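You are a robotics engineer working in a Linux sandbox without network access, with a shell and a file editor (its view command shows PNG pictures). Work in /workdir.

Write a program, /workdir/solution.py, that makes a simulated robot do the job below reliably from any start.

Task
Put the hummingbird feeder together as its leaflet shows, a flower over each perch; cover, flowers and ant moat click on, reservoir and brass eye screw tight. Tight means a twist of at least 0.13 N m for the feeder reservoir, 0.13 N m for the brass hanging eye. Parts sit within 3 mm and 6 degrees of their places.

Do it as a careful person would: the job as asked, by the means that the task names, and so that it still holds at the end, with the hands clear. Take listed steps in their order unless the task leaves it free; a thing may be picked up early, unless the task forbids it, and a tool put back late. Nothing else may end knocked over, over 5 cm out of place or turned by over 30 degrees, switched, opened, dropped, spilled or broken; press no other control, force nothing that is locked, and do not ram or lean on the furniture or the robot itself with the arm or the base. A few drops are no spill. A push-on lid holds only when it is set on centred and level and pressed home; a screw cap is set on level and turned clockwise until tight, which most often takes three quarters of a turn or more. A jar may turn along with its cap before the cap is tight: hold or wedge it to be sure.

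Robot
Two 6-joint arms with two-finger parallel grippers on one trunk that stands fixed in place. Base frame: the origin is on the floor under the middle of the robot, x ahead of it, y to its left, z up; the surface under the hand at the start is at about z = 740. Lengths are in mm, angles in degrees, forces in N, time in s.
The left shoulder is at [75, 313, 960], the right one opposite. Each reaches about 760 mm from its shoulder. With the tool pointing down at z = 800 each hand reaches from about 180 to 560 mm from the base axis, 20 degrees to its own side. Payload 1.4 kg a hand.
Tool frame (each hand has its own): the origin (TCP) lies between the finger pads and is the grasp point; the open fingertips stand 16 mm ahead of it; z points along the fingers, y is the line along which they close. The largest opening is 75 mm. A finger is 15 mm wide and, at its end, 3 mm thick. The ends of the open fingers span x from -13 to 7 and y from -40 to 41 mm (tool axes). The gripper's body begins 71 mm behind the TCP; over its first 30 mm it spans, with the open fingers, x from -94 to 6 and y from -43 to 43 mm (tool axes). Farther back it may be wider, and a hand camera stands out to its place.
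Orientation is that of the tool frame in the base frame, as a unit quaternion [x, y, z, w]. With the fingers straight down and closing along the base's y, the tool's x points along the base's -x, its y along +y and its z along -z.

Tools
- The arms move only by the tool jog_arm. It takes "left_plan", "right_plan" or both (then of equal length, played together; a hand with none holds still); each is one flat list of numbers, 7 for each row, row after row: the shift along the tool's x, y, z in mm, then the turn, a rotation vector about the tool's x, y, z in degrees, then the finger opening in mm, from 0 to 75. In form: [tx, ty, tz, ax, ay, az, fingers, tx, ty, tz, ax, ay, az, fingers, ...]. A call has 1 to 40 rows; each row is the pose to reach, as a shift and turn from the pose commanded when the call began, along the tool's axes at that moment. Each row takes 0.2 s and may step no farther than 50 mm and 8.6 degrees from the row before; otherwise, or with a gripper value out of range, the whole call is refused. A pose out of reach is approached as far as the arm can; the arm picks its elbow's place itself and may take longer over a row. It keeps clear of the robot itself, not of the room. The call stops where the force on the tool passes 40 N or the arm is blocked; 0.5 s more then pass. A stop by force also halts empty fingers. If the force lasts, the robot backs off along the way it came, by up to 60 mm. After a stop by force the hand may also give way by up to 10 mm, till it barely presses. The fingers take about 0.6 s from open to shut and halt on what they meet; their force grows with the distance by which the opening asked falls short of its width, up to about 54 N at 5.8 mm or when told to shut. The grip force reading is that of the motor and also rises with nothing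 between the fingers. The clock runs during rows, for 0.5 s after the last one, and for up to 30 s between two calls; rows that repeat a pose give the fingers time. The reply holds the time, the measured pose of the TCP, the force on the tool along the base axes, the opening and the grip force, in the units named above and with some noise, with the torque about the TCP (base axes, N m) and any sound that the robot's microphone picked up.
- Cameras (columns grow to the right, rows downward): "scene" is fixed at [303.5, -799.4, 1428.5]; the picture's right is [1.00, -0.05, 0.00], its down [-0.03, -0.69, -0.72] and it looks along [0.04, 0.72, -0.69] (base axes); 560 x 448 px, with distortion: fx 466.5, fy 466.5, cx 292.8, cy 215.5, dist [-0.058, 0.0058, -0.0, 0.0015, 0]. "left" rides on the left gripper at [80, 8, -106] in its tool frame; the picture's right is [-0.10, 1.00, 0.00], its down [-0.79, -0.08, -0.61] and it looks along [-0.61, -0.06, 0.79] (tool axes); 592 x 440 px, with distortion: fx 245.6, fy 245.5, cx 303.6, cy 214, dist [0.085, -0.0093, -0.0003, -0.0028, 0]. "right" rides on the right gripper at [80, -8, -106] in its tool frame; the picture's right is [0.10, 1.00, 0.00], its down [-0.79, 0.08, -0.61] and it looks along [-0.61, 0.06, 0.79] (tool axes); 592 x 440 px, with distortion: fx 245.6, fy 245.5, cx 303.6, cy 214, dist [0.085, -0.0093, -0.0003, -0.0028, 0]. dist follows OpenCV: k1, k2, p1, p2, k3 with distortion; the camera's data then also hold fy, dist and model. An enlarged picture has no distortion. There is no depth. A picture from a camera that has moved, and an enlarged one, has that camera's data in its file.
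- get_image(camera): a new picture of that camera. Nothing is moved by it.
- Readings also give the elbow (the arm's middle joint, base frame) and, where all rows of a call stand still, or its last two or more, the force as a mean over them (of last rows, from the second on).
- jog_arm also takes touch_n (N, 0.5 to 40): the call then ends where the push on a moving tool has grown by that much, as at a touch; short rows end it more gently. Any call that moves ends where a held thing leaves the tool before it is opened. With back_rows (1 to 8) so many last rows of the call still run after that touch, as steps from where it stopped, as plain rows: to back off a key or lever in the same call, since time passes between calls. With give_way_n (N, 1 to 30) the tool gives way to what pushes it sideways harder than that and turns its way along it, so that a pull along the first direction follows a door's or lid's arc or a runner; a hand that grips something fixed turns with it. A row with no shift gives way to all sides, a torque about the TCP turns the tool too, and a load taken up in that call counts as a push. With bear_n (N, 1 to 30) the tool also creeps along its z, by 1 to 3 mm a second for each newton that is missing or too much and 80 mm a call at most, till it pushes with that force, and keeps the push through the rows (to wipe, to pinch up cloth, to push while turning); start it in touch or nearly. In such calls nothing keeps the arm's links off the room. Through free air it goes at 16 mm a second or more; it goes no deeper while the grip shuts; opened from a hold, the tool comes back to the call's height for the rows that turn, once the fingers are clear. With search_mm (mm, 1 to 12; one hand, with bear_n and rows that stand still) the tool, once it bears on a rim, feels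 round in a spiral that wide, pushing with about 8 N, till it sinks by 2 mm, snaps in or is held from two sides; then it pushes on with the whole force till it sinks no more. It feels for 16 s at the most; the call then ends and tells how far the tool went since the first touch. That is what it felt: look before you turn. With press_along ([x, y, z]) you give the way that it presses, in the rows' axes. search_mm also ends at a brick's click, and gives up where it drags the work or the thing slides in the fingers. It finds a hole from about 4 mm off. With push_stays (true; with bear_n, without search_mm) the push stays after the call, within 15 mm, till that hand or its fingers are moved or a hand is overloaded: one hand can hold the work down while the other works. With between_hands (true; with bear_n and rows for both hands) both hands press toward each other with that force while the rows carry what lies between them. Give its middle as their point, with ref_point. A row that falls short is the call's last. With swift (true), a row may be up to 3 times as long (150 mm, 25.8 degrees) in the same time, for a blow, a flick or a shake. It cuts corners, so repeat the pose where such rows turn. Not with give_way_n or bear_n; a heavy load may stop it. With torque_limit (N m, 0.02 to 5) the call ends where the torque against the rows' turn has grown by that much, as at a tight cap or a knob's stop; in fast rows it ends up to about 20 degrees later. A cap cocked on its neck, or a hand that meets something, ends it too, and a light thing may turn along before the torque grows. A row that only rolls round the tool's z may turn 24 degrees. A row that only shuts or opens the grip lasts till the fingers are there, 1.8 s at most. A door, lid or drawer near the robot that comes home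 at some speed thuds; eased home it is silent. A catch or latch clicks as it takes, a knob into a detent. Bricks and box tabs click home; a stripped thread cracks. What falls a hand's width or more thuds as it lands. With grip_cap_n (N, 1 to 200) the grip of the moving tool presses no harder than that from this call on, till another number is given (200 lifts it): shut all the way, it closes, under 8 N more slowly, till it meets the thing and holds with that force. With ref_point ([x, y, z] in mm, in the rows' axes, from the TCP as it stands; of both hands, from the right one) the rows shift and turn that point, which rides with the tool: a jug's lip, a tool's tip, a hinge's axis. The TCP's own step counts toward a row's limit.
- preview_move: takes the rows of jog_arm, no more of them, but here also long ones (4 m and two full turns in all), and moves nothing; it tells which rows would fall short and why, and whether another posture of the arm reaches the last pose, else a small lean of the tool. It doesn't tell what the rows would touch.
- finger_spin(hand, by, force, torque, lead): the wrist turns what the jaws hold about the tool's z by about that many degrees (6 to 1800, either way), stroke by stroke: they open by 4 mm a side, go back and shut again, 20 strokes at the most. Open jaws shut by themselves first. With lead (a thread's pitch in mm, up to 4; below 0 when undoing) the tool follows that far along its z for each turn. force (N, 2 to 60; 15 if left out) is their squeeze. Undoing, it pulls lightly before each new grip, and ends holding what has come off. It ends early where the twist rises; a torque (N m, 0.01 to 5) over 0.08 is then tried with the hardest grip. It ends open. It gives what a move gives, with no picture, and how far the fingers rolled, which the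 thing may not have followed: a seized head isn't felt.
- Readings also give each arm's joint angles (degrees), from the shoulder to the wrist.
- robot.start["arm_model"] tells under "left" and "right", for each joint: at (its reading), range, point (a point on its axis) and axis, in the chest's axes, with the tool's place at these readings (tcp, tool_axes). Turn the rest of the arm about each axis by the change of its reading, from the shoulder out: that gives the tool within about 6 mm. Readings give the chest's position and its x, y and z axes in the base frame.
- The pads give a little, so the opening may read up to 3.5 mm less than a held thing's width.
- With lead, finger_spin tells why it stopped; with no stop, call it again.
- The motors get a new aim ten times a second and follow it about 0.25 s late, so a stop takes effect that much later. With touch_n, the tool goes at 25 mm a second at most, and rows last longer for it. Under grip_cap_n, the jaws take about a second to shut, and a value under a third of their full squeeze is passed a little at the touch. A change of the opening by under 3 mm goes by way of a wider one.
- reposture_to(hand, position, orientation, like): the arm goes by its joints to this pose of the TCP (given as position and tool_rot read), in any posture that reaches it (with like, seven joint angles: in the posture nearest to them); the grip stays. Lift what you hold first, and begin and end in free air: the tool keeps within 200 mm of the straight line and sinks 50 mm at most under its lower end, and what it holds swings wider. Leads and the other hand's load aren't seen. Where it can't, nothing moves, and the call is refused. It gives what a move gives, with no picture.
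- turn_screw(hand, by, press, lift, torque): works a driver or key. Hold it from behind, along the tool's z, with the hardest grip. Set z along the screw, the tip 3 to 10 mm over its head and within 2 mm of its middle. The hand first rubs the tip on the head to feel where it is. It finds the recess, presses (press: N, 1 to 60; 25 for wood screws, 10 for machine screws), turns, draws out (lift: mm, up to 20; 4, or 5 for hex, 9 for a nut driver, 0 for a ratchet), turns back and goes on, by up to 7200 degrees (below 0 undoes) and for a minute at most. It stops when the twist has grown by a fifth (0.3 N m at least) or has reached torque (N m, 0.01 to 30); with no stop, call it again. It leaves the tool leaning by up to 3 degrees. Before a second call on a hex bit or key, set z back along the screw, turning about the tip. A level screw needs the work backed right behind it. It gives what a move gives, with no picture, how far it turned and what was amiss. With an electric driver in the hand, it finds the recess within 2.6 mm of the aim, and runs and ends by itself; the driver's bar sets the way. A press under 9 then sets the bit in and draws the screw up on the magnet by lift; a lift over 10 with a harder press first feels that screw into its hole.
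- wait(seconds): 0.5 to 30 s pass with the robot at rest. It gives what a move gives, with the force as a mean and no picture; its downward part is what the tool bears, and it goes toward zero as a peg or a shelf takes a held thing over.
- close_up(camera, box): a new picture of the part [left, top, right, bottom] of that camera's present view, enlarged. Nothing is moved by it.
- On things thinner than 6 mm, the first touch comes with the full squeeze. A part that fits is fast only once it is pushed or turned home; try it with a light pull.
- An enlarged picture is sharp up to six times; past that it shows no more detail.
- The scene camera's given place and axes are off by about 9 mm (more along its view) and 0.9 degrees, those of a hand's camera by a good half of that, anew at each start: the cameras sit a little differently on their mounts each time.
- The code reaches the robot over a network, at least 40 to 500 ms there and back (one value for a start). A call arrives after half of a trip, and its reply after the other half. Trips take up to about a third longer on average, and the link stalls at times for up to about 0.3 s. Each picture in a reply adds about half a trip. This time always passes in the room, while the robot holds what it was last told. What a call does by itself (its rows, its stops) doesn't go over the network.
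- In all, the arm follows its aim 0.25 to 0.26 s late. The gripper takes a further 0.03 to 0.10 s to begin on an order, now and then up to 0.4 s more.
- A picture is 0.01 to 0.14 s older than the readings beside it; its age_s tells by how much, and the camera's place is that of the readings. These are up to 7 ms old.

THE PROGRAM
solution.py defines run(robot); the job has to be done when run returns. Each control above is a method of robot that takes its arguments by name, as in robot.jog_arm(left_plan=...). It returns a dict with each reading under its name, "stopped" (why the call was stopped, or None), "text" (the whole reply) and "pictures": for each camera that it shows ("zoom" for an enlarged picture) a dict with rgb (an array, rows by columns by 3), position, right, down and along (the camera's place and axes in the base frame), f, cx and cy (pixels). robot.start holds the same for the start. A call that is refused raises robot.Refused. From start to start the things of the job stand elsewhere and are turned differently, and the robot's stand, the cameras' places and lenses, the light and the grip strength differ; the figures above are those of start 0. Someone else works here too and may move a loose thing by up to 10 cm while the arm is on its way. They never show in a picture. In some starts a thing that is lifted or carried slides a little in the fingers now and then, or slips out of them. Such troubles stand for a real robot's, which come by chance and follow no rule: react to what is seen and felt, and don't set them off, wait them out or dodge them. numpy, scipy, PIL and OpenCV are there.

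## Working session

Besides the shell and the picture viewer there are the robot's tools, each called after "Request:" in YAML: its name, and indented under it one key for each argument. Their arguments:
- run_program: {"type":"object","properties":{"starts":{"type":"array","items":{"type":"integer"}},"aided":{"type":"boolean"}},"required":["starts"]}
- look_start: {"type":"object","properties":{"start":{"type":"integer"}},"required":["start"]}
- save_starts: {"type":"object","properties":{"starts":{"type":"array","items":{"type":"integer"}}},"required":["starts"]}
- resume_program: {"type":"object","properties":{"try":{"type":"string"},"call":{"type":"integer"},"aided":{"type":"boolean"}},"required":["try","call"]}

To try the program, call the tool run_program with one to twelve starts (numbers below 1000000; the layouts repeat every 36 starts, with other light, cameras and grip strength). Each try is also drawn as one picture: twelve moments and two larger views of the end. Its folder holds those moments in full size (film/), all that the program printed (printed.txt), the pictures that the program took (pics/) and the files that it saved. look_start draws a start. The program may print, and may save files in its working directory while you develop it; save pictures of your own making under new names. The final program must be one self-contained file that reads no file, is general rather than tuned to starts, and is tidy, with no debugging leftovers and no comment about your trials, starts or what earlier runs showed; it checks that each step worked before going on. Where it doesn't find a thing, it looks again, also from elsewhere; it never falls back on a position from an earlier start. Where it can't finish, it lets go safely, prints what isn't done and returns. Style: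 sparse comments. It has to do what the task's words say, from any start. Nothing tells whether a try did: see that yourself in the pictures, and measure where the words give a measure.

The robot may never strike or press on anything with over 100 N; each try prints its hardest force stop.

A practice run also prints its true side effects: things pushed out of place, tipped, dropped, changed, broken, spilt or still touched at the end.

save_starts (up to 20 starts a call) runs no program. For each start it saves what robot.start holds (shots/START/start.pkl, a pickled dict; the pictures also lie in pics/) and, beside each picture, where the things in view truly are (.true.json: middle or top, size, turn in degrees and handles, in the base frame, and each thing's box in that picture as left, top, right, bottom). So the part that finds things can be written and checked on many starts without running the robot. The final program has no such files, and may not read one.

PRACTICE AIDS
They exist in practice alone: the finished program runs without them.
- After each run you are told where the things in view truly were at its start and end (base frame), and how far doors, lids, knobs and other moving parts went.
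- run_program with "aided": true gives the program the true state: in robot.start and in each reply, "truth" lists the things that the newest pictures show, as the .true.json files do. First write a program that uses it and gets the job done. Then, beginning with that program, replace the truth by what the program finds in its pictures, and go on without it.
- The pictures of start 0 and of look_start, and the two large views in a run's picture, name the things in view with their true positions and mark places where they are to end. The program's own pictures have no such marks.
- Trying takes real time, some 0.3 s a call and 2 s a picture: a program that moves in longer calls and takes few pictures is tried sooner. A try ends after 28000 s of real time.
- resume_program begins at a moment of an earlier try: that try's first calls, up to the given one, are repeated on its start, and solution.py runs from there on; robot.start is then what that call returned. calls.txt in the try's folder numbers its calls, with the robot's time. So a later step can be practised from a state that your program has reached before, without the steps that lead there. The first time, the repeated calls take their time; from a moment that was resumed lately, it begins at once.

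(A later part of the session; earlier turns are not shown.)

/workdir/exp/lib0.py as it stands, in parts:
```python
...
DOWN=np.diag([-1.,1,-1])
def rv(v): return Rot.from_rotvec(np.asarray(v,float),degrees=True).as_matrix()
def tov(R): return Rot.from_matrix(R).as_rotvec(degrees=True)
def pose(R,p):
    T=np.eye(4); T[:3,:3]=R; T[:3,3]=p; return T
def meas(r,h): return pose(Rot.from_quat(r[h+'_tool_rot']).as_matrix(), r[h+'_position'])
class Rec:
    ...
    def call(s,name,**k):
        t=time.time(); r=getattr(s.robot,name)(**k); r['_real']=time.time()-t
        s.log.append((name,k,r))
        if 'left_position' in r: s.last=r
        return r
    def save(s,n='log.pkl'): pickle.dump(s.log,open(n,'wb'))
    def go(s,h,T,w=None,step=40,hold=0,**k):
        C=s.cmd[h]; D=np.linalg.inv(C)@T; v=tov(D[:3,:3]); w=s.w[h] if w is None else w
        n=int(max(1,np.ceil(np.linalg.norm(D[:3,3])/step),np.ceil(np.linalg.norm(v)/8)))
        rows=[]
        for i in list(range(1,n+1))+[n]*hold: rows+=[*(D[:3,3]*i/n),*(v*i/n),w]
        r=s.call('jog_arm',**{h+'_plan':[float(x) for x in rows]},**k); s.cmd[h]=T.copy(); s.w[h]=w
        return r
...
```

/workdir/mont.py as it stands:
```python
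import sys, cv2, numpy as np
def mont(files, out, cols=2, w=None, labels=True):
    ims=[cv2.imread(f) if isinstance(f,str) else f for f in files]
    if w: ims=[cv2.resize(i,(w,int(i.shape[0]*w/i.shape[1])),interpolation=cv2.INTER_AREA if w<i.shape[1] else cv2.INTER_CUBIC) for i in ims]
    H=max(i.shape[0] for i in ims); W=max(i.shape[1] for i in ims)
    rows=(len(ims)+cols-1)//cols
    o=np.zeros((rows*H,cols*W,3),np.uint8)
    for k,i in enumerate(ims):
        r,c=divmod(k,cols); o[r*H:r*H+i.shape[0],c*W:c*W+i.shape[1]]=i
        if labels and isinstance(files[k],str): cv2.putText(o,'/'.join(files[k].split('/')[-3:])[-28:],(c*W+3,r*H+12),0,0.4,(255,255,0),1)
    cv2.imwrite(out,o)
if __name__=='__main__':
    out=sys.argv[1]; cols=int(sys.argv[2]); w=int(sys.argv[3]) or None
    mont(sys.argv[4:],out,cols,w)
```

Request:
run_program:
  starts: [0]

```text
start 0: the program ran to its end; ended at 94 s after 101 calls; force stops 0; side effects: none; picture: runs/003_start0/film.png
truly, at the start (base frame, mm): feeder base middle [455.0, 12.0, 754.0], turned -98.0 degrees; perch middle [417.0, -461.0, 747.0], turned -153.0 degrees; perch middle [553.0, -342.0, 751.0], turned -111.0 degrees; perch middle [298.0, -255.0, 747.0], turned -45.0 degrees; perch middle [314.0, -77.0, 747.0], turned 137.0 degrees; rubber gasket middle [425.0, 442.0, 743.0], turned 1.0 degrees; feeder cover middle [389.0, 254.0, 756.0], turned -96.0 degrees; feeder flower middle [561.0, 170.0, 750.0], turned -179.0 degrees; feeder flower middle [319.0, 38.0, 750.0], turned -5.0 degrees; feeder flower middle [286.0, -321.0, 750.0], turned 4.0 degrees; feeder flower middle [330.0, -395.0, 750.0], turned 65.0 degrees; feeder reservoir middle [623.0, 357.0, 802.0], turned 103.0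 degrees; ant moat middle [308.0, 459.0, 761.0], turned -8.0 degrees; brass hanging eye middle [726.0, 315.0, 761.0], turned 99.0 degrees; drying board middle [455.0, -259.0, 749.0], turned -89.0 degrees; bottle stand middle [535.0, 250.0, 748.0], turned -90.0 degrees
truly, at the end (base frame, mm): feeder base middle [455.0, 12.0, 754.0], turned -98.0 degrees; perch middle [417.0, -461.0, 747.0], turned -153.0 degrees; perch middle [553.0, -342.0, 751.0], turned -111.0 degrees; perch middle [298.0, -255.0, 747.0], turned -45.0 degrees; perch middle [314.0, -77.0, 747.0], turned 137.0 degrees; rubber gasket middle [425.0, 442.0, 743.0], turned 1.0 degrees; feeder cover middle [389.0, 254.0, 756.0], turned -96.0 degrees; feeder flower middle [561.0, 170.0, 750.0], turned -179.0 degrees; feeder flower middle [319.0, 38.0, 750.0], turned -5.0 degrees; feeder flower middle [286.0, -321.0, 750.0], turned 4.0 degrees; feeder flower middle [330.0, -395.0, 750.0], turned 65.0 degrees; feeder reservoir middle [623.0, 357.0, 802.0], turned 103.0 degrees; ant moat middle [308.0, 459.0, 761.0], turned -8.0 degrees; brass hanging eye middle [726.0, 315.0, 761.0], turned 99.0 degrees; drying board middle [455.0, -259.0, 749.0], turned -89.0 degrees; bottle stand middle [535.0, 250.0, 748.0], turned -90.0 degrees
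, 16.3, 0.0, 124.4, 39.4, 91.1, -18.5] 
[350, -50, 820] t 71.3 err [5.9 2.6 4.7] [ 1.6  -2.41  1.6 ] F [-1.9, -1.1, -0.1] q [36.8, 37.7, 0.0, 90.0, 49.4, 90.0, 35.1] 
   wait t 72.9 err [1.  0.6 4.9] [ 0.92 -1.15  0.8 ] F [-2.8, -1.2, 0.7] q [36.9, 37.8, 0.0, 89.9, 50.8, 90.0, 36.1] 
[350, -50, 950] t 74.2 err [  5.5   2.9 -15.8] [ 0.23 -0.34  0.57] F [0.8, -0.9, -0.5] q [36.7, 34.6, 0.0, 69.8, 75.3, 90.0, 36.1] 
   wait t 75.8 err [ -0.3  -1.4 -14.3] [-0.8   1.03  0.57] F [-1.3, -0.1, -1.1] q [36.7, 34.6, 0.0, 69.7, 77.1, 90.0, 36.1] 
[350, -200, 900] t 77.1 err [-6.8 -0.2 -4.6] [-1.38  2.98 -1.95] F [2.8, -0.6, -0.5] q [16.9, 20.9, 0.0, 99.8, 62.6, 90.4, 18.8] 
   wait t 78.7 err [-2.8 -0.9 -5.3] [-1.03  2.06 -0.8 ] F [2.5, 0.2, 0.5] q [16.7, 20.8, 0.0, 99.9, 61.6, 90.4, 17.5] 
yaw 30 t 80.0 err [-3.5 -2.8 -4.8] [-0.98  1.87 -2.71] F [0.6, 0.5, 0.3] q [20.0, 20.8, 0.0, 99.9, 61.4, 90.3, -7.3] 
yaw 60 t 81.4 err [-2.4 -3.4 -3.6] [-1.09  1.89 -2.77] F [2.7, 0.6, 0.8] q [23.3, 19.3, 0.0, 101.6, 61.3, 90.3, -33.9] 
yaw 90 t 82.7 err [-2.7 -3.8 -3.4] [-1.22  1.7  -2.92] F [1.9, 1.6, 0.9] q [25.9, 15.6, 0.0, 106.3, 60.2, 90.3, -61.1] 
yaw 60 t 84.1 err [-5.3 -1.7  1.8] [-0.37  0.18  2.77] F [-1.8, -0.9, -1.2] q [24.4, 16.3, 0.0, 104.1, 60.0, 90.3, -38.4] 
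yaw 30 t 85.4 err [-4.8 -1.2  1.1] [-0.27 -0.31  2.88] F [-2.9, -0.7, -0.2] q [21.0, 18.1, 0.0, 101.7, 60.1, 90.4, -12.0] 
yaw 0 t 86.8 err [-0.9 -0.6  1.3] [-0.34 -0.46  2.75] F [-1.3, 0.2, -0.3] q [17.1, 18.4, 0.0, 101.0, 60.1, 90.4, 14.4] 
yaw -30 t 88.1 err [-1.1 -1.  -5.3] [-0.73  1.26  2.82] F [2.4, 1.5, -0.4] q [13.7, 18.3, 0.0, 103.1, 60.0, 90.4, 40.9] 
yaw -60 t 89.5 err [-5.1  0.  -4.2] [-0.86  1.95  2.77] F [2.2, 1.1, -0.4] q [11.8, 14.1, 0.0, 108.2, 59.8, 90.4, 69.0] 
yaw -90 t 90.8 err [-3.9  0.4 -3.2] [-0.73  1.7   2.75] F [2.7, 0.3, 0.0] q [11.4, 9.4, 0.0, 113.5, 58.9, 90.4, 98.5] 
yaw 0 t 93.8 err [-0.1 -1.8  0.6] [ 0.   -1.03 -2.75] F [-3.2, -1.2, -1.2] q [16.2, 17.9, 0.0, 101.9, 59.3, 90.3, 19.0] 
right hand would fall short: row 1 (row 1: joint 4 at its end (1 is at the shoulder); short by 246.0 mm and 0.0 degrees; no clear posture reaches the last pose from here) dict_keys(['stopped', 'text', 'right hand would fall short', 'pictures', '_real'])
taken dict_keys(['stopped', 'text', 'taken', 'pictures', '_real']) 1.0062642097473145
6.02 times; it has an f, cx and cy of its own dict_keys(['stopped', 'text', '6.02 times; it has an f, cx and cy of its own', 'pictures', '_real']) 0.6490478515625
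```

```bash
cd /workdir; head -c 14000 runs/003_start0/printed.txt | cut -c1-175 | head -105; ls runs/003_start0
```

```text
time: 1.0
left_position: [306.6, 543.5, 958.1]
left_tool_rot: [-0.01, 1.0, 0.013, 0.004]
left_wrist_force: [-0.9, 0.8, 0.3]
left_ft_torque: [0.0, 0.02, 0.03]
left_width: 75.0
left_grip_force: 0.1
left_joint angles: [-39.7, 22.7, 0.0, 82.2, 73.8, 90.8, -38.7]
left_elbow: [154.4, 378.9, 1203.9]
right_position: [346.3, -202.1, 908.8]
right_tool_rot: [0.019, 1.0, -0.009, -0.004]
right_wrist_force: [0.0, 0.1, 0.6]
right_ft_torque: [0.0, 0.06, -0.06]
right_width: 75.1
right_grip_force: 0.0
right_joint angles: [16.6, 18.2, 0.0, 99.7, 62.8, 90.8, 18.8]
right_elbow: [157.5, -271.3, 1211.1]
chest position: [0.1, 0.3, 960.0]
chest axes: [[1.0, 0.0, 0.0], [0.0, 1.0, 0.0], [0.0, 0.0, 1.0]]
dict_keys(['stopped', 'text', 'time', 'left_position', 'left_tool_rot', 'left_wrist_force', 'left_ft_torque', 'left_width', 'left_grip_force', 'left_joint angles', 'left_elbow
reposture t 1.0 err [-3.7 -2.1  8.8] [-1.03  0.46 -2.18] F [0.0, 0.1, 0.6] q [16.6, 18.2, 0.0, 99.7, 62.8, 90.8, 18.8] 
wait t 3.6 err [ 0.1 -2.   8.1] [-0.69 -0.46 -0.8 ] F [0.2, -0.5, 1.2] q [16.6, 18.2, 0.0, 99.8, 61.7, 90.8, 17.4] 
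ax0 [ 351. -200.  900.] t 4.3 err [-0.9 -2.3  8. ] [-0.69 -0.34 -0.8 ] F [-1.1, 0.2, 1.0] q [16.5, 18.3, 0.0, 99.8, 61.7, 90.8, 17.3] 
ax0 [ 352. -200.  900.] t 5.1 err [-2.1 -2.3  7.4] [-0.69 -0.23 -0.69] F [-1.0, 0.6, 0.8] q [16.6, 18.4, 0.0, 99.8, 61.7, 90.8, 17.3] 
ax0 [ 353. -200.  900.] t 5.8 err [-3.1 -2.3  7.1] [-0.69 -0.23 -0.69] F [-0.6, 0.0, 0.3] q [16.6, 18.4, 0.0, 99.8, 61.7, 90.8, 17.3] 
ax0 [ 354. -200.  900.] t 6.7 err [-3.9 -2.4  6.5] [-0.8  -0.23 -0.69] F [-1.5, 0.0, -0.2] q [16.6, 18.6, 0.0, 99.8, 61.7, 90.8, 17.3] 
ax0 [ 355. -200.  900.] t 7.4 err [-5.  -2.9  4.6] [-0.92  0.23 -0.69] F [-1.7, -1.4, 0.0] q [16.5, 18.9, 0.0, 99.7, 61.7, 90.8, 17.2] 
ax0 [ 356. -200.  900.] t 8.2 err [-5.8 -3.4  4. ] [-0.92  0.34 -0.69] F [-2.2, 0.8, 0.1] q [16.4, 19.1, 0.0, 99.7, 61.7, 90.8, 17.1] 
ax0 [ 357. -200.  900.] t 8.9 err [-7.3 -3.3  2.7] [-1.03  0.46 -0.57] F [-2.5, -1.1, -0.8] q [16.5, 19.3, 0.0, 99.7, 61.8, 90.8, 17.1] 
ax0 [ 358. -200.  900.] t 9.7 err [-8.1 -3.4  2.1] [-1.03  0.69 -0.57] F [-3.4, -1.0, -0.2] q [16.4, 19.5, 0.0, 99.7, 61.8, 90.8, 17.1] 
ax0 [ 357. -200.  900.] t 10.4 err [-7.  -3.3  2.1] [-1.03  0.57 -0.57] F [-2.2, -0.5, -1.1] q [16.4, 19.5, 0.0, 99.7, 61.8, 90.8, 17.1] 
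ax0 [ 356. -200.  900.] t 11.2 err [-6.  -3.1  2.2] [-1.03  0.57 -0.57] F [-1.7, -0.3, -1.1] q [16.5, 19.5, 0.0, 99.7, 61.7, 90.8, 17.1] 
ax0 [ 355. -200.  900.] t 11.9 err [-5.1 -2.8  2.1] [-1.03  0.57 -0.46] F [-0.2, -0.5, 0.2] q [16.5, 19.5, 0.0, 99.7, 61.7, 90.8, 17.1] 
ax0 [ 354. -200.  900.] t 12.7 err [-4.1 -3.   2.1] [-1.03  0.57 -0.57] F [-1.1, 0.0, 0.5] q [16.5, 19.5, 0.0, 99.7, 61.7, 90.8, 17.1] 
ax0 [ 353. -200.  900.] t 13.4 err [-3.1 -2.7  2.1] [-1.03  0.57 -0.46] F [-0.3, -0.7, 0.1] q [16.5, 19.5, 0.0, 99.7, 61.7, 90.7, 17.1] 
ax0 [ 352. -200.  900.] t 14.2 err [-2.2 -2.8  2.1] [-1.03  0.57 -0.46] F [1.5, 1.3, 0.0] q [16.5, 19.5, 0.0, 99.7, 61.7, 90.7, 17.1] 
ax0 [ 351. -200.  900.] t 14.9 err [-1.2 -2.7  2.1] [-1.03  0.57 -0.46] F [0.9, -0.3, -0.2] q [16.6, 19.4, 0.0, 99.7, 61.7, 90.7, 17.1] 
ax0 [ 350. -200.  900.] t 15.7 err [-0.4 -2.5  2.1] [-1.03  0.57 -0.46] F [1.5, 0.3, 1.0] q [16.6, 19.4, 0.0, 99.7, 61.7, 90.7, 17.1] 
ax0 [ 349. -200.  900.] t 16.5 err [-0.4 -2.5  1.5] [-1.03  0.69 -0.46] F [1.0, 0.5, 0.7] q [16.6, 19.4, 0.0, 99.9, 61.6, 90.7, 17.1] 
ax0 [ 348. -200.  900.] t 17.2 err [-0.4 -3.2  0.4] [-1.15  0.92 -0.46] F [2.0, 0.5, 0.1] q [16.6, 19.4, 0.0, 100.3, 61.5, 90.7, 17.1] 
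ax0 [ 347. -200.  900.] t 18.0 err [ 0.4 -3.2  0.4] [-1.15  1.03 -0.34] F [2.3, 0.5, 0.0] q [16.6, 19.4, 0.0, 100.3, 61.5, 90.7, 17.1] 
ax0 [ 346. -200.  900.] t 18.7 err [-0.3 -3.4 -1. ] [-1.03  1.15 -0.34] F [1.8, 0.6, 0.2] q [16.6, 19.4, 0.0, 100.7, 61.4, 90.7, 17.1] 
ax0 [ 347. -200.  900.] t 19.5 err [-1.2 -3.3 -1.1] [-1.03  1.15 -0.34] F [1.9, 0.9, 0.8] q [16.6, 19.4, 0.0, 100.7, 61.4, 90.7, 17.1] 
ax0 [ 348. -200.  900.] t 20.2 err [-2.2 -3.3 -1.1] [-1.03  1.15 -0.34] F [1.4, 0.4, 0.4] q [16.6, 19.4, 0.0, 100.7, 61.4, 90.7, 17.1] 
ax0 [ 349. -200.  900.] t 21.0 err [-3.2 -3.4 -1.1] [-1.03  1.15 -0.34] F [0.5, -0.7, -0.3] q [16.6, 19.4, 0.0, 100.7, 61.4, 90.7, 17.1] 
ax0 [ 350. -200.  900.] t 21.7 err [-4.1 -3.5 -1.1] [-1.03  1.15 -0.46] F [0.7, 0.3, -0.3] q [16.6, 19.4, 0.0, 100.7, 61.4, 90.7, 17.1] 
ax1 [ 350. -199.  900.] t 22.5 err [-4.2 -4.2 -1.1] [-1.03  1.15 -0.34] F [1.5, -0.4, 0.1] q [16.7, 19.4, 0.0, 100.7, 61.4, 90.7, 17.1] 
ax1 [ 350. -198.  900.] t 23.2 err [-4.2 -5.1 -1.1] [-1.03  1.15 -0.34] F [0.0, 0.3, -0.3] q [16.7, 19.4, 0.0, 100.7, 61.4, 90.7, 17.1] 
ax1 [ 350. -197.  900.] t 24.0 err [-4.2 -5.9 -1.1] [-1.03  1.15 -0.34] F [-0.1, 0.2, 0.6] q [16.7, 19.4, 0.0, 100.7, 61.4, 90.7, 17.1] 
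ax1 [ 350. -196.  900.] t 24.7 err [-4.3 -6.5 -1.1] [-1.15  1.15 -0.23] F [-0.2, -0.1, -0.2] q [16.8, 19.4, 0.0, 100.7, 61.4, 90.7, 17.1] 
ax1 [ 350. -195.  900.] t 25.5 err [-4.9 -6.3 -1.1] [-1.15  1.26 -0.11] F [0.2, -1.5, 0.6] q [17.0, 19.4, 0.0, 100.7, 61.4, 90.7, 17.1] 
ax1 [ 350. -194.  900.] t 26.2 err [-4.8 -7.3 -1. ] [-1.15  1.26 -0.11] F [-0.6, -0.5, 0.2] q [17.0, 19.4, 0.0, 100.6, 61.4, 90.7, 17.1] 
ax1 [ 350. -193.  900.] t 27.0 err [-5.1 -7.4 -0.9] [-1.15  1.26  0.  ] F [-0.9, -1.2, -0.4] q [17.2, 19.4, 0.0, 100.6, 61.4, 90.7, 17.1] 
ax1 [ 350. -192.  900.] t 27.8 err [-5.3 -7.  -1. ] [-1.15  1.26  0.34] F [-1.5, -0.1, -0.1] q [17.4, 19.4, 0.0, 100.6, 61.4, 90.7, 17.2] 
ax1 [ 350. -193.  900.] t 28.5 err [-5.2 -5.9 -0.9] [-1.15  1.15  0.34] F [-1.2, -0.7, 0.4] q [17.4, 19.4, 0.0, 100.6, 61.4, 90.7, 17.2] 
ax1 [ 350. -194.  900.] t 29.2 err [-5.2 -5.  -0.9] [-1.15  1.15  0.34] F [-0.5, -0.5, -0.8] q [17.4, 19.4, 0.0, 100.6, 61.4, 90.7, 17.1] 
ax1 [ 350. -195.  900.] t 30.0 err [-5.1 -4.2 -0.9] [-1.15  1.15  0.34] F [-0.3, 0.0, 0.4] q [17.4, 19.4, 0.0, 100.6, 61.4, 90.7, 17.1] 
ax1 [ 350. -196.  900.] t 30.7 err [-4.9 -3.9 -1. ] [-1.15  1.15  0.23] F [-0.1, -0.7, -0.3] q [17.3, 19.4, 0.0, 100.6, 61.4, 90.7, 17.1] 
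ax1 [ 350. -197.  900.] t 31.5 err [-4.7 -3.2 -0.8] [-1.03  1.15  0.11] F [-0.3, 0.0, 0.1] q [17.2, 19.4, 0.0, 100.6, 61.4, 90.7, 17.1] 
ax1 [ 350. -198.  900.] t 32.2 err [-4.6 -2.2 -0.8] [-1.03  1.15  0.11] F [1.2, 0.5, -0.8] q [17.2, 19.4, 0.0, 100.6, 61.4, 90.7, 17.1] 
ax1 [ 350. -199.  900.] t 33.0 err [-4.5 -1.5 -0.8] [-1.03  1.15  0.  ] F [0.6, -0.4, 0.0] q [17.1, 19.4, 0.0, 100.6, 61.4, 90.7, 17.1] 
ax1 [ 350. -200.  900.] t 33.8 err [-4.5 -0.6 -0.8] [-1.03  1.15  0.  ] F [-0.4, 0.0, 0.5] q [17.1, 19.4, 0.0, 100.6, 61.4, 90.7, 17.1] 
ax1 [ 350. -201.  900.] t 34.5 err [-4.4  0.4 -0.7] [-1.03  1.15  0.  ] F [-0.1, -0.7, -0.2] q [17.1, 19.4, 0.0, 100.6, 61.4, 90.7, 17.1] 
ax1 [ 350. -202.  900.] t 35.2 err [-4.2  0.4 -0.7] [-1.15  1.15 -0.11] F [-0.4, 0.3, 0.2] q [16.9, 19.4, 0.0, 100.6, 61.3, 90.7, 17.1] 
ax1 [ 350. -203.  900.] t 36.0 err [-3.9  0.8 -0.7] [-1.15  1.15 -0.34] F [0.8, 0.9, -0.1] q [16.8, 19.4, 0.0, 100.6, 61.3, 90.7, 17.0] 
ax1 [ 350. -204.  900.] t 36.8 err [-3.4  0.2 -0.9] [-1.15  1.15 -0.34] F [0.3, 0.4, 1.1] q [16.5, 19.4, 0.0, 100.6, 61.3, 90.7, 16.9] 
ax1 [ 350. -203.  900.] t 37.5 err [-3.4 -0.8 -0.9] [-1.15  1.15 -0.34] F [0.0, 0.2, -0.1] q [16.5, 19.4, 0.0, 100.6, 61.3, 90.7, 16.9] 
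ax1 [ 350. -202.  900.] t 38.2 err [-3.4 -1.7 -0.8] [-1.03  1.15 -0.34] F [0.4, 0.4, 0.2] q [16.5, 19.4, 0.0, 100.6, 61.3, 90.7, 16.9] 
ax1 [ 350. -201.  900.] t 39.0 err [-3.5 -2.5 -0.9] [-1.03  1.15 -0.34] F [0.3, 0.4, 0.3] q [16.5, 19.4, 0.0, 100.6, 61.3, 90.7, 16.9] 
ax1 [ 350. -200.  900.] t 39.7 err [-3.7 -3.  -0.8] [-1.03  1.15 -0.34] F [0.3, 0.0, 0.4] q [16.6, 19.4, 0.0, 100.6, 61.3, 90.7, 16.9] 
ax2 [ 350. -200.  901.] t 40.5 err [-3.8 -2.8 -1.8] [-1.03  1.15 -0.23] F [-1.0, -0.2, -0.1] q [16.7, 19.4, 0.0, 100.6, 61.3, 90.7, 16.9] 
ax2 [ 350. -200.  902.] t 41.2 err [-3.7 -2.9 -2.8] [-1.03  1.15 -0.34] F [0.1, 0.6, 0.3] q [16.7, 19.4, 0.0, 100.6, 61.4, 90.7, 16.9] 
ax2 [ 350. -200.  903.] t 42.0 err [-3.8 -2.8 -3.7] [-1.03  1.15 -0.23] F [1.0, -0.3, -0.2] q [16.7, 19.4, 0.0, 100.6, 61.4, 90.7, 16.9] 
ax2 [ 350. -200.  904.] t 42.8 err [-3.8 -2.8 -4.6] [-1.03  1.15 -0.23] F [-0.6, -0.3, -0.8] q [16.7, 19.4, 0.0, 100.6, 61.4, 90.7, 16.9] 
ax2 [ 350. -200.  905.] t 43.5 err [-3.7 -3.1 -5.5] [-1.03  1.15 -0.34] F [-0.8, -0.3, -1.0] q [16.6, 19.4, 0.0, 100.6, 61.4, 90.7, 16.9] 
ax2 [ 350. -200.  906.] t 44.2 err [-3.7 -3.2 -6.4] [-1.03  1.15 -0.34] F [0.2, -0.7, -1.0] q [16.6, 19.4, 0.0, 100.5, 61.4, 90.7, 16.9] 
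ax2 [ 350. -200.  907.] t 45.0 err [-3.8 -2.9 -7.3] [-1.03  1.15 -0.23] F [-1.0, 0.3, -0.9] q [16.7, 19.4, 0.0, 100.5, 61.5, 90.7, 16.9] 
ax2 [ 350. -200.  908.] t 45.8 err [-3.6 -3.3 -7.8] [-1.03  1.15 -0.34] F [-0.3, -0.7, -1.0] q [16.6, 19.3, 0.0, 100.5, 61.5, 90.7, 16.9] 
ax2 [ 350. -200.  907.] t 46.5 err [-3.5 -2.9 -6.8] [-1.03  1.15 -0.23] F [0.3, -0.5, -0.9] q [16.7, 19.3, 0.0, 100.5, 61.5, 90.7, 16.9] 
ax2 [ 350. -200.  906.] t 47.2 err [-3.3 -2.9 -5.8] [-1.03  1.03 -0.23] F [-0.3, -0.5, -1.0] q [16.7, 19.3, 0.0, 100.5, 61.4, 90.7, 16.9] 
ax2 [ 350. -200.  905.] t 48.0 err [-3.1 -2.9 -4.8] [-1.03  1.03 -0.34] F [-0.1, -0.4, -1.1] q [16.7, 19.3, 0.0, 100.5, 61.4, 90.7, 16.9] 
ax2 [ 350. -200.  904.] t 48.7 err [-3.2 -2.8 -4.3] [-1.03  0.92 -0.34] F [-0.6, -0.1, 0.1] q [16.7, 19.3, 0.0, 100.5, 61.4, 90.7, 16.9] 
ax2 [ 350. -200.  903.] t 49.5 err [-3.1 -2.8 -3.3] [-1.03  0.92 -0.34] F [-0.2, -0.7, -0.6] q [16.7, 19.3, 0.0, 100.5, 61.4, 90.7, 16.9] 
ax2 [ 350. -200.  902.] t 50.2 err [-3.  -2.7 -2.3] [-1.03  0.92 -0.34] F [-0.6, 1.0, -0.9] q [16.7, 19.3, 0.0, 100.5, 61.4, 90.7, 16.9] 
ax2 [ 350. -200.  901.] t 51.0 err [-2.9 -2.7 -1.3] [-1.03  0.92 -0.34] F [0.8, 0.7, 0.0] q [16.7, 19.3, 0.0, 100.5, 61.3, 90.7, 16.9] 
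ax2 [ 350. -200.  900.] t 51.8 err [-2.9 -2.7 -0.3] [-0.92  0.92 -0.34] F [0.9, 0.6, 0.4] q [16.7, 19.3, 0.0, 100.5, 61.3, 90.6, 16.9] 
ax2 [ 350. -200.  899.] t 52.5 err [-2.9 -2.7  0.6] [-0.92  0.92 -0.34] F [-0.1, 0.5, 0.4] q [16.7, 19.3, 0.0, 100.5, 61.3, 90.6, 16.9] 
ax2 [ 350. -200.  898.] t 53.2 err [-2.7 -2.6  1.5] [-0.92  0.8  -0.23] F [0.3, -0.1, -0.1] q [16.7, 19.3, 0.0, 100.5, 61.2, 90.6, 16.9] 
ax2 [ 350. -200.  897.] t 54.0 err [-2.2 -2.5  2.6] [-0.92  0.8  -0.23] F [1.2, 0.1, -0.4] q [16.7, 19.3, 0.0, 100.5, 61.2, 90.6, 16.9] 
ax2 [ 350. -200.  896.] t 54.8 err [-1.5 -2.1  3.5] [-0.8   0.57 -0.23] F [0.1, -0.4, 0.5] q [16.7, 19.3, 0.0, 100.5, 61.0, 90.6, 16.9] 
ax2 [ 350. -200.  897.] t 55.5 err [-1.3 -1.8  2.4] [-0.8   0.46 -0.23] F [0.0, 0.5, 0.3] q [16.7, 19.3, 0.0, 100.5, 60.9, 90.6, 16.9] 
ax2 [ 350. -200.  898.] t 56.2 err [-1.2 -2.2  1.4] [-0.8   0.46 -0.34] F [0.3, 0.2, 0.8] q [16.6, 19.3, 0.0, 100.5, 60.9, 90.6, 16.9] 
ax2 [ 350. -200.  899.] t 57.0 err [-1.2 -2.2  0.4] [-0.8   0.46 -0.34] F [0.9, 0.1, 0.1] q [16.6, 19.3, 0.0, 100.5, 60.9, 90.6, 16.9] 
ax2 [ 350. -200.  900.] t 57.8 err [-1.4 -1.8 -0.5] [-0.8   0.46 -0.23] F [1.2, -0.2, 1.0] q [16.7, 19.3, 0.0, 100.5, 60.9, 90.6, 16.9] 
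time: 57.8
left_position: [306.5, 543.7, 958.2]
left_tool_rot: [-0.01, 1.0, 0.013, 0.005]
left_wrist_force: [0.2, -0.5, 0.3]
left_ft_torque: [-0.01, 0.0, 0.0]
left_width: 75.0
left_grip_force: 0.0
left_joint angles: [-39.8, 22.7, 0.0, 82.2, 73.8, 90.8, -38.7]
left_elbow: [154.4, 378.9, 1203.9]
right_position: [348.6, -201.8, 899.5]
right_tool_rot: [0.002, 1.0, -0.007, -0.004]
calls.txt
film
film.png
log.pkl
pics
printed.txt
solution.py
```

```bash
cd /workdir; cat >> exp/lib0.py <<'EOF'
J=[0,1,3,4,5,6]
def skew(a): return np.array([[0,-a[2],a[1]],[a[2],0,-a[0]],[-a[1],a[0],0]])
class Kin:
    def __init__(s,start,h):
        m=start['arm_model'][h]
        s.at=np.array(m['at'])[J]; s.rng=np.array(m['range'])[J]
        s.pt=np.array(m['point'])[J]+[0,0,960]; ax=np.array(m['axis'])[J]; s.ax=ax/np.linalg.norm(ax,axis=1)[:,None]
        s.T0=pose(Rot.from_matrix(np.array(m['tool_axes']).T).as_matrix(),np.array(m['tcp'])+[0,0,960])
        s.K=[skew(a) for a in s.ax]; s.K2=[k@k for k in s.K]
    def fk(s,q,jac=False):
        R=np.eye(3); p=np.zeros(3); A=[];P=[]
        for i in range(6):
            A.append(R@s.ax[i]); P.append(R@s.pt[i]+p)
            a=np.radians(q[i]-s.at[i]); Ri=np.eye(3)+np.sin(a)*s.K[i]+(1-np.cos(a))*s.K2[i]
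            p=p+R@(s.pt[i]-Ri@s.pt[i]); R=R@Ri
        T=pose(R,p)@s.T0
        if not jac: return T
        A=np.array(A);P=np.array(P)
        return T,np.vstack([np.radians(np.cross(A,T[:3,3]-P)).T,A.T])
    def ik(s,T,q):
        q=np.array(q,float)
        for i in range(50):
            M,Jm=s.fk(q,True); e=np.r_[T[:3,3]-M[:3,3],tov(T[:3,:3]@M[:3,:3].T)]
            if np.abs(e).max()<1e-3: break
            d=np.linalg.solve(Jm.T@Jm+1e-4*np.eye(6),Jm.T@e); q+=d*min(1,15/np.abs(d).max())
        return q
EOF
cat > exp/an1.py <<'EOF'
import sys; sys.path.insert(0,'/workdir/exp')
from lib0 import *
L=pickle.load(open('runs/003_start0/log.pkl','rb')); h='right'; K=Kin(L[0][2],h)
C=pose(DOWN,[350,-200,900]); Q=[];QC=[];E=[];Tm=[];real=[]
for n,k,r in L[1:]:
    if 'right_position' not in r: continue
    if n=='jog_arm':
        row=np.array(k['right_plan'][-7:]); C=C@pose(rv(row[3:6]),row[:3])
    q=np.array(r['right_joint angles'])[J]; M=meas(r,h); F=K.fk(q)
    E.append(np.r_[F[:3,3]-M[:3,3],tov(F[:3,:3]@M[:3,:3].T)])
    Q.append(K.ik(M,q)); QC.append(K.ik(C,q)); Tm.append(r['time']); real.append(r['_real'])
E=np.array(E);Q=np.array(Q);QC=np.array(QC)
print('fk err',E.mean(0),E.std(0), np.mean(real))
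print((QC-Q)[74:])
pickle.dump((Tm,Q,QC),open('tmp/q.pkl','wb'))
try:
    import matplotlib; print('mpl')
except Exception as e: print(e)
EOF
python3 exp/an1.py
cat > exp/plot.py <<'EOF'
import cv2, numpy as np
COL=[(255,0,0),(0,0,255),(0,160,0),(200,0,200),(0,160,200),(100,100,100),(160,160,0)]
def plot(panels,out,W=1000,H=150,cols=1):
    rows=(len(panels)+cols-1)//cols
    im=np.full((H*rows,W*cols,3),255,np.uint8)
    for i,(title,series) in enumerate(panels):
        oy,ox=(i//cols)*H,(i%cols)*W
        xs=np.concatenate([np.asarray(s[0],float) for s in series]); ys=np.concatenate([np.asarray(s[1],float) for s in series])
        x0,x1,y0,y1=xs.min(),xs.max()+1e-9,ys.min(),ys.max()+1e-9
        cv2.rectangle(im,(ox,oy),(ox+W-1,oy+H-1),(0,0,0),1)
        if y0<0<y1:
            yy=int(oy+H-8-(0-y0)/(y1-y0)*(H-22)); cv2.line(im,(ox,yy),(ox+W,yy),(200,200,200),1)
        for k,s in enumerate(series):
            P=np.c_[ox+8+(np.asarray(s[0])-x0)/(x1-x0)*(W-16),oy+H-8-(np.asarray(s[1])-y0)/(y1-y0)*(H-22)].astype(np.int32)
            if len(s)<3: cv2.polylines(im,[P],False,COL[k%7],1,cv2.LINE_AA)
            for p in P: cv2.circle(im,tuple(map(int,p)),1 if len(s)<3 else 2,COL[k%7],-1)
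        cv2.putText(im,f'{title} x[{x0:.1f},{x1:.1f}] y[{y0:.2f},{y1:.2f}]',(ox+5,oy+12),0,0.4,(0,0,0),1)
    cv2.imwrite(out,im)
EOF
python3 - <<'EOF'
import sys,pickle; sys.path.insert(0,'exp')
from plot import *
T,Q,QC=pickle.load(open('tmp/q.pkl','rb'))
plot([(f'j{j}',[(T[:74],QC[:74,j]),(T[:74],Q[:74,j])]) for j in range(6)],'tmp/a.png',W=600,H=180,cols=2)
EOF
```

```text
fk err [-0.07 -0.02 -0.09  0.01  0.    0.  ] [0.22 0.2  0.21 0.06 0.07 0.08] 0.9469254722400587
[[-0.37  1.65 -1.82  3.06 -0.71 -1.16]
 [-0.36  1.62 -1.69  1.33 -0.66 -0.93]
 [-0.46  1.03  0.19 -2.83 -0.79 -0.93]
 [-0.4   1.03  0.15 -1.12 -0.72 -0.86]
 [ 0.32 -1.4   0.83 -2.76 -0.57  1.22]
 [ 0.22 -1.41  0.73 -1.47 -0.6   0.67]
 [-0.26  1.28 -1.22 -0.14 -1.23 -2.67]
 [-0.09  1.25 -1.29 -0.06 -1.12 -0.9 ]
 [ 0.02  1.63 -1.23  2.49 -0.12  1.62]
 [-0.03  1.47 -1.1   1.1   0.06  0.77]
 [ 0.08 -1.18 -1.67  3.26 -0.02  0.65]
 [ 0.07 -1.17 -1.59  1.45 -0.03  0.64]
 [-0.25 -1.82  0.77 -2.22 -0.39 -2.21]
 [-0.07 -1.77  0.75 -1.26 -0.38 -0.88]
 [ 0.46 -1.41  0.38 -1.07 -0.23 -2.25]
 [ 0.56 -1.73  1.08 -1.52 -0.2  -2.21]
 [ 0.43 -1.66  1.04 -1.45 -0.29 -2.5 ]
 [-0.52  1.24 -1.28 -0.27 -0.27  2.25]
 [-0.63  1.36 -1.55  0.39 -0.36  2.26]
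 [-0.5   0.5  -0.29  0.14 -0.46  2.25]
 [-0.37 -1.62  0.73 -0.51 -0.44  2.44]
 [-0.57 -1.49  0.77 -1.36 -0.49  2.19]
 [-0.39 -1.43  1.   -1.37 -0.42  2.35]
 [ 0.46  1.2  -1.3   1.08 -0.31 -2.29]]
No module named 'matplotlib'
```

View /workdir/tmp/a.png

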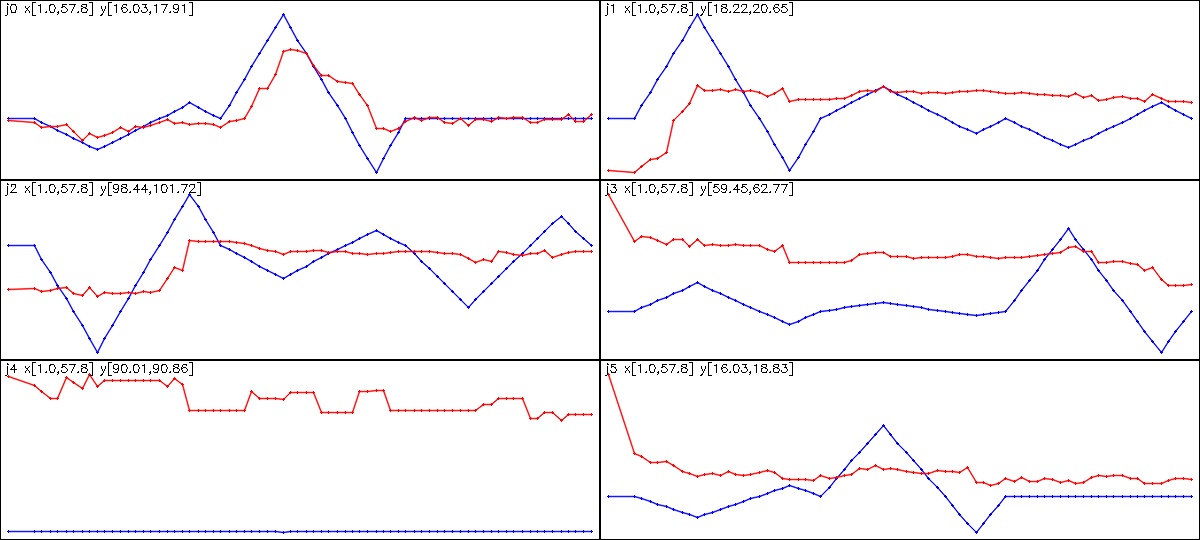

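```bash
cd /workdir; cat > solution.py <<'EOF'
import sys; sys.path.insert(0,'/workdir/exp')
from lib0 import *
import json
def proj(p,P):
    R=np.array([p['right'],p['down'],p['along']]); c=(np.asarray(P,float)-p['position'])@R.T
    x=c[:2]/c[2]; r2=x@x; k=p['dist']; x=x*(1+k[0]*r2+k[1]*r2*r2)
    return np.array([p['f']*x[0]+p['cx'],p['f']*x[1]+p['cy']]),c[2]
def run(robot):
    s=Rec(robot); tr=robot.start['truth']
    K={h:Kin(robot.start,h) for h in('left','right')}
    home={'left':[300,380,960],'right':[300,-380,960]}
    for h in home:
        s.call('reposture_to',hand=h,position=home[h],orientation=[0,1,0,0]); s.cmd[h]=pose(DOWN,home[h])
    done=set()
    for t in tr:
        c=np.array(t['centre']); h='left' if c[1]>60 else 'right'
        sh=np.array([60,300 if h=='left' else -300]); d=c[:2]-sh; r=np.linalg.norm(d); az=np.degrees(np.arctan2(d[1],d[0]))
        key=(t['name'],t['tilt'])
        if key in done or r>560 or t['name'] in('drying board','feeder leaflet','bottle stand'): continue
        done.add(key)
        size=max(t['size'])
        s.go(h,pose(s.cmd[h][:3,:3],[*s.cmd[h][:2,3],930]))
        for yaw,lean in ((-55,0),(55,0),(0,22),(0,-10)):
            if r>470: lean=max(lean,18); yaw*=.5
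            R=rv([0,0,az])@rv([0,-lean,0])@rv([0,0,yaw])@DOWN
            up=max(t['foot_top_z'][1],770)+35+(35 if size>100 and size!=124 else 0)
            ray=R@np.array([-.32,0,.95]); cam=R@np.array([80,0,-106])
            k=(c[2]-(up+cam[2]))/ray[2]; p=c-k*ray-cam
            q=K[h].ik(pose(R,p),np.array(s.last[h+'_joint angles'])[J])
            if np.linalg.norm(K[h].fk(q)[:3,3]-p)>1 or q[2]<20 or np.any(q<K[h].rng[:,0]) or np.any(q>K[h].rng[:,1]): continue
            if yaw==-55: s.go(h,pose(R,[p[0],p[1],930]))
            s.go(h,pose(R,p),hold=5)
            r0=s.call('get_image',camera=h); pic=r0['pictures'][h]
            u,z=proj(pic,c); half=max(size*.62*245/z+22,37)
            box=[max(0,u[0]-half*1.2),max(0,u[1]-half),min(592,u[0]+half*1.2),min(440,u[1]+half)]
            r1=s.call('close_up',camera=h,box=[int(b) for b in box]); r1['name']=t['name']
        s.go(h,pose(s.cmd[h][:3,:3],[*s.cmd[h][:2,3],930]))
        s.go(h,pose(DOWN,home[h]))
    h='right'
    s.go(h,pose(rv([0,-25,0])@rv([0,0,10])@DOWN,[500,-100,1000]),hold=4)
    s.call('get_image',camera=h)
    for box in ([150,60,450,290],[180,100,330,210],[300,100,450,210]): s.call('close_up',camera=h,box=box)
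    s.save()
EOF
```

```text
(no output)
```

Request:
run_program:
  starts: [2,3,7,10]
  aided: true

```text
start 2: the program ran to its end; ended at 148 s after 126 calls; force stops 0; side effects: none; picture: runs/004_start2/film.png
truly, at the start (base frame, mm): feeder base middle [399.0, -27.0, 754.0], turned 66.0 degrees; perch middle [565.0, -408.0, 747.0], turned -91.0 degrees; perch middle [552.0, -41.0, 747.0], turned 116.0 degrees; perch middle [542.0, -276.0, 747.0], turned 133.0 degrees; perch middle [579.0, -129.0, 747.0], turned -7.0 degrees; rubber gasket middle [309.0, 425.0, 743.0], turned 139.0 degrees; feeder cover middle [317.0, 239.0, 756.0], turned 83.0 degrees; feeder flower middle [557.0, -173.0, 750.0], turned -1.0 degrees; feeder flower middle [242.0, -329.0, 750.0], turned -103.0 degrees; feeder flower middle [255.0, -271.0, 750.0], turned -109.0 degrees; feeder flower middle [283.0, -448.0, 750.0], turned 124.0 degrees; feeder reservoir middle [477.0, 274.0, 802.0], turned 94.0 degrees; ant moat middle [554.0, 328.0, 761.0], turned 96.0 degrees; brass hanging eye middle [260.0, 338.0, 761.0], turned -144.0 degrees; bottle stand middle [485.0, 200.0, 748.0], turned -90.0 degrees; drying board middle [395.0, -285.0, 749.0], turned -90.0 degrees
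truly, at the end (base frame, mm): feeder base middle [399.0, -27.0, 754.0], turned 66.0 degrees; perch middle [565.0, -408.0, 747.0], turned -91.0 degrees; perch middle [552.0, -41.0, 747.0], turned 116.0 degrees; perch middle [542.0, -276.0, 747.0], turned 133.0 degrees; perch middle [579.0, -129.0, 747.0], turned -7.0 degrees; rubber gasket middle [309.0, 425.0, 743.0], turned 139.0 degrees; feeder cover middle [317.0, 239.0, 756.0], turned 83.0 degrees; feeder flower middle [557.0, -173.0, 750.0], turned -1.0 degrees; feeder flower middle [242.0, -329.0, 750.0], turned -103.0 degrees; feeder flower middle [255.0, -271.0, 750.0], turned -109.0 degrees; feeder flower middle [283.0, -448.0, 750.0], turned 124.0 degrees; feeder reservoir middle [565.0, 209.0, 768.0], turned -116.0 degrees; ant moat middle [590.0, 273.0, 761.0], turned 95.0 degrees; brass hanging eye middle [260.0, 338.0, 761.0], turned -144.0 degrees; drying board middle [395.0, -285.0, 749.0], turned -90.0 degrees; bottle stand middle [484.0, 199.0, 748.0], turned -89.0 degrees

start 3: the program crashed; ended at 87 s after 68 calls; force stops 0; side effects: none; picture: runs/004_start3/film.png
truly, at the start (base frame, mm): feeder base middle [402.0, 4.0, 754.0], turned -120.0 degrees; perch middle [246.0, 23.0, 747.0], turned 1.0 degrees; perch middle [235.0, -75.0, 747.0], turned -80.0 degrees; perch middle [247.0, -290.0, 751.0], turned -172.0 degrees; perch middle [512.0, -430.0, 747.0], turned 101.0 degrees; rubber gasket middle [653.0, 221.0, 743.0], turned -62.0 degrees; feeder cover middle [333.0, 204.0, 756.0], turned 99.0 degrees; feeder flower middle [419.0, -201.0, 749.0], turned -138.0 degrees; feeder flower middle [543.0, -77.0, 750.0], turned -2.0 degrees; feeder flower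 middle [568.0, -238.0, 750.0], turned 104.0 degrees; feeder flower middle [564.0, -173.0, 750.0], turned -141.0 degrees; feeder reservoir middle [277.0, 333.0, 802.0], turned 69.0 degrees; ant moat middle [558.0, 365.0, 761.0], turned -109.0 degrees; brass hanging eye middle [435.0, 438.0, 761.0], turned -20.0 degrees; drying board middle [354.0, -311.0, 749.0], turned -78.0 degrees; bottle stand middle [485.0, 200.0, 748.0], turned -90.0 degrees
truly, at the end (base frame, mm): feeder base middle [402.0, 4.0, 754.0], turned -120.0 degrees; perch middle [246.0, 23.0, 747.0], turned 1.0 degrees; perch middle [235.0, -75.0, 747.0], turned -80.0 degrees; perch middle [247.0, -290.0, 751.0], turned -172.0 degrees; perch middle [512.0, -430.0, 747.0], turned 101.0 degrees; rubber gasket middle [653.0, 221.0, 743.0], turned -62.0 degrees; feeder cover middle [333.0, 204.0, 756.0], turned 99.0 degrees; feeder flower middle [419.0, -201.0, 749.0], turned -138.0 degrees; feeder flower middle [543.0, -77.0, 750.0], turned -2.0 degrees; feeder flower middle [568.0, -238.0, 750.0], turned 104.0 degrees; feeder flower middle [564.0, -173.0, 750.0], turned -141.0 degrees; feeder reservoir middle [277.0, 333.0, 802.0], turned 69.0 degrees; ant moat middle [558.0, 365.0, 761.0], turned -109.0 degrees; brass hanging eye middle [435.0, 438.0, 761.0], turned -20.0 degrees; drying board middle [354.0, -311.0, 749.0], turned -78.0 degrees; bottle stand middle [485.0, 200.0, 748.0], turned -90.0 degrees
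Traceback (most recent call last):
  File "solution.py", line 36, in run
    r1=s.call('close_up',camera=h,box=[int(b) for b in box]); r1['name']=t['name']
  File "/workdir/exp/lib0.py", line 15, in call
    t=time.time(); r=getattr(s.robot,name)(**k); r['_real']=time.time()-t
                     ~~~~~~~~~~~~~~~~~~~~~^^^^^
Refused: -69 is not a number from 0 to 440

start 7: the program ran to its end; ended at 206 s after 146 calls; force stops 0; side effects: none; picture: runs/004_start7/film.png
truly, at the start (base frame, mm): feeder base middle [488.0, -39.0, 754.0], turned 168.0 degrees; perch middle [483.0, -171.0, 747.0], turned 122.0 degrees; perch middle [333.0, -74.0, 747.0], turned 34.0 degrees; perch middle [308.0, -216.0, 747.0], turned -63.0 degrees; perch middle [298.0, -435.0, 747.0], turned 127.0 degrees; rubber gasket middle [291.0, -11.0, 743.0], turned 139.0 degrees; feeder cover middle [285.0, 142.0, 756.0], turned -37.0 degrees; feeder flower middle [232.0, -52.0, 750.0], turned -39.0 degrees; feeder flower middle [386.0, -171.0, 750.0], turned -113.0 degrees; feeder flower middle [553.0, -167.0, 750.0], turned 3.0 degrees; feeder flower middle [580.0, -385.0, 749.0], turned 86.0 degrees; feeder reservoir middle [304.0, 337.0, 802.0], turned 31.0 degrees; ant moat middle [412.0, 383.0, 761.0], turned -37.0 degrees; brass hanging eye middle [423.0, 297.0, 761.0], turned 143.0 degrees; drying board middle [488.0, -348.0, 749.0], turned -102.0 degrees; bottle stand middle [485.0, 150.0, 748.0], turned -90.0 degrees
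truly, at the end (base frame, mm): feeder base middle [422.0, 33.0, 754.0], turned 172.0 degrees; perch middle [483.0, -171.0, 747.0], turned 122.0 degrees; perch middle [333.0, -74.0, 747.0], turned 34.0 degrees; perch middle [308.0, -216.0, 747.0], turned -63.0 degrees; perch middle [298.0, -435.0, 747.0], turned 127.0 degrees; rubber gasket middle [291.0, -11.0, 743.0], turned 139.0 degrees; feeder cover middle [285.0, 142.0, 756.0], turned -37.0 degrees; feeder flower middle [232.0, -52.0, 750.0], turned -39.0 degrees; feeder flower middle [386.0, -171.0, 750.0], turned -113.0 degrees; feeder flower middle [553.0, -167.0, 750.0], turned 3.0 degrees; feeder flower middle [580.0, -385.0, 749.0], turned 86.0 degrees; feeder reservoir middle [304.0, 337.0, 802.0], turned 31.0 degrees; ant moat middle [412.0, 383.0, 761.0], turned -37.0 degrees; brass hanging eye middle [423.0, 297.0, 761.0], turned 143.0 degrees; drying board middle [488.0, -348.0, 749.0], turned -102.0 degrees; bottle stand middle [485.0, 150.0, 748.0], turned -90.0 degrees

start 10: the program ran to its end; ended at 157 s after 141 calls; force stops 0; side effects: feeder stand was pushed out of place; picture: runs/004_start10/film.png
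truly, at the start (base frame, mm): feeder base middle [357.0, -62.0, 754.0], turned 29.0 degrees; perch middle [341.0, -381.0, 747.0], turned 104.0 degrees; perch middle [311.0, -289.0, 747.0], turned -128.0 degrees; perch middle [492.0, -519.0, 751.0], turned 169.0 degrees; perch middle [244.0, -348.0, 747.0], turned -174.0 degrees; rubber gasket middle [479.0, 332.0, 743.0], turned -58.0 degrees; feeder cover middle [328.0, 152.0, 756.0], turned -76.0 degrees; feeder flower middle [523.0, 5.0, 750.0], turned -129.0 degrees; feeder flower middle [247.0, -286.0, 750.0], turned -167.0 degrees; feeder flower middle [536.0, -71.0, 750.0], turned -159.0 degrees; feeder flower middle [428.0, -451.0, 757.0], turned -100.0 degrees; feeder reservoir middle [308.0, 302.0, 802.0], turned 42.0 degrees; ant moat middle [600.0, 249.0, 761.0], turned -33.0 degrees; brass hanging eye middle [508.0, 68.0, 761.0], turned -33.0 degrees; drying board middle [488.0, -367.0, 749.0], turned -100.0 degrees; bottle stand middle [485.0, 150.0, 748.0], turned -90.0 degrees
truly, at the end (base frame, mm): feeder base middle [357.0, -62.0, 754.0], turned 29.0 degrees; perch middle [341.0, -381.0, 747.0], turned 104.0 degrees; perch middle [311.0, -289.0, 747.0], turned -128.0 degrees; perch middle [492.0, -519.0, 751.0], turned 169.0 degrees; perch middle [244.0, -348.0, 747.0], turned -174.0 degrees; rubber gasket middle [479.0, 332.0, 743.0], turned -58.0 degrees; feeder cover middle [328.0, 143.0, 756.0], turned -74.0 degrees; feeder flower middle [540.0, 4.0, 749.0], turned -79.0 degrees; feeder flower middle [247.0, -286.0, 750.0], turned -167.0 degrees; feeder flower middle [528.0, -60.0, 749.0], turned 127.0 degrees; feeder flower middle [443.0, -459.0, 757.0], turned -97.0 degrees; feeder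 reservoir middle [539.0, 206.0, 768.0], turned -4.0 degrees; ant moat middle [604.0, 251.0, 761.0], turned -30.0 degrees; brass hanging eye middle [508.0, 64.0, 761.0], turned -41.0 degrees; bottle stand middle [558.0, 69.0, 748.0], turned -98.0 degrees; feeder leaflet middle [743.0, -31.0, 873.0], turned -88.0 degrees
```

```bash
cd /workdir; ls runs
```

```text
002_start0
003_start0
004_start10
004_start2
004_start3
004_start7
```

```bash
cd /workdir; for d in runs/004*; do stat -c '%n %y' $d/solution.py $d/log.pkl $d/film.png 2>/dev/null; done; python3 - <<'EOF'
import pickle,numpy as np,cv2
from mont import mont
for s in (2,7,10):
    L=pickle.load(open(f'runs/004_start{s}/log.pkl','rb'))
    print(s,sum(r.get('_real',0) for n,k,r in L),{n:round(np.mean([r['_real'] for m,k,r in L if m==n]),2) for n in('jog_arm','get_image','close_up')},[ (i,r['stopped']) for i,(n,k,r) in enumerate(L) if r['stopped']])
    ims=[r['pictures']['zoom']['rgb'][:,:,::-1].copy() for n,k,r in L if n=='close_up']
    idx=[i for i,(n,k,r) in enumerate(L) if n=='close_up']
    for i,im in zip(idx,ims): cv2.putText(im,str(i),(5,40),0,1.4,(255,255,0),3)
    mont(ims,f'tmp/m{s}.png',7,250)
EOF
```

```text
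runs/004_start10/solution.py 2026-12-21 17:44:49.308804787 +0000
runs/004_start10/log.pkl 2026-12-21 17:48:50.497344414 +0000
runs/004_start10/film.png 1970-01-01 00:00:00.000000000 +0000
runs/004_start2/solution.py 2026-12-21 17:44:49.262503051 +0000
runs/004_start2/log.pkl 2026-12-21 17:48:21.237344414 +0000
runs/004_start2/film.png 1970-01-01 00:00:00.000000000 +0000
runs/004_start3/solution.py 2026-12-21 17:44:53.194250690 +0000
runs/004_start3/film.png 1970-01-01 00:00:00.000000000 +0000
runs/004_start7/solution.py 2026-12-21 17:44:50.373395143 +0000
runs/004_start7/log.pkl 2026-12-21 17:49:24.941344414 +0000
runs/004_start7/film.png 1970-01-01 00:00:00.000000000 +0000
2 208.61476945877075 {'jog_arm': np.float64(2.1), 'get_image': np.float64(1.47), 'close_up': np.float64(1.08)} []
7 271.95164227485657 {'jog_arm': np.float64(2.31), 'get_image': np.float64(1.65), 'close_up': np.float64(1.28)} []
10 238.6517255306244 {'jog_arm': np.float64(2.22), 'get_image': np.float64(1.45), 'close_up': np.float64(1.01)} []
```

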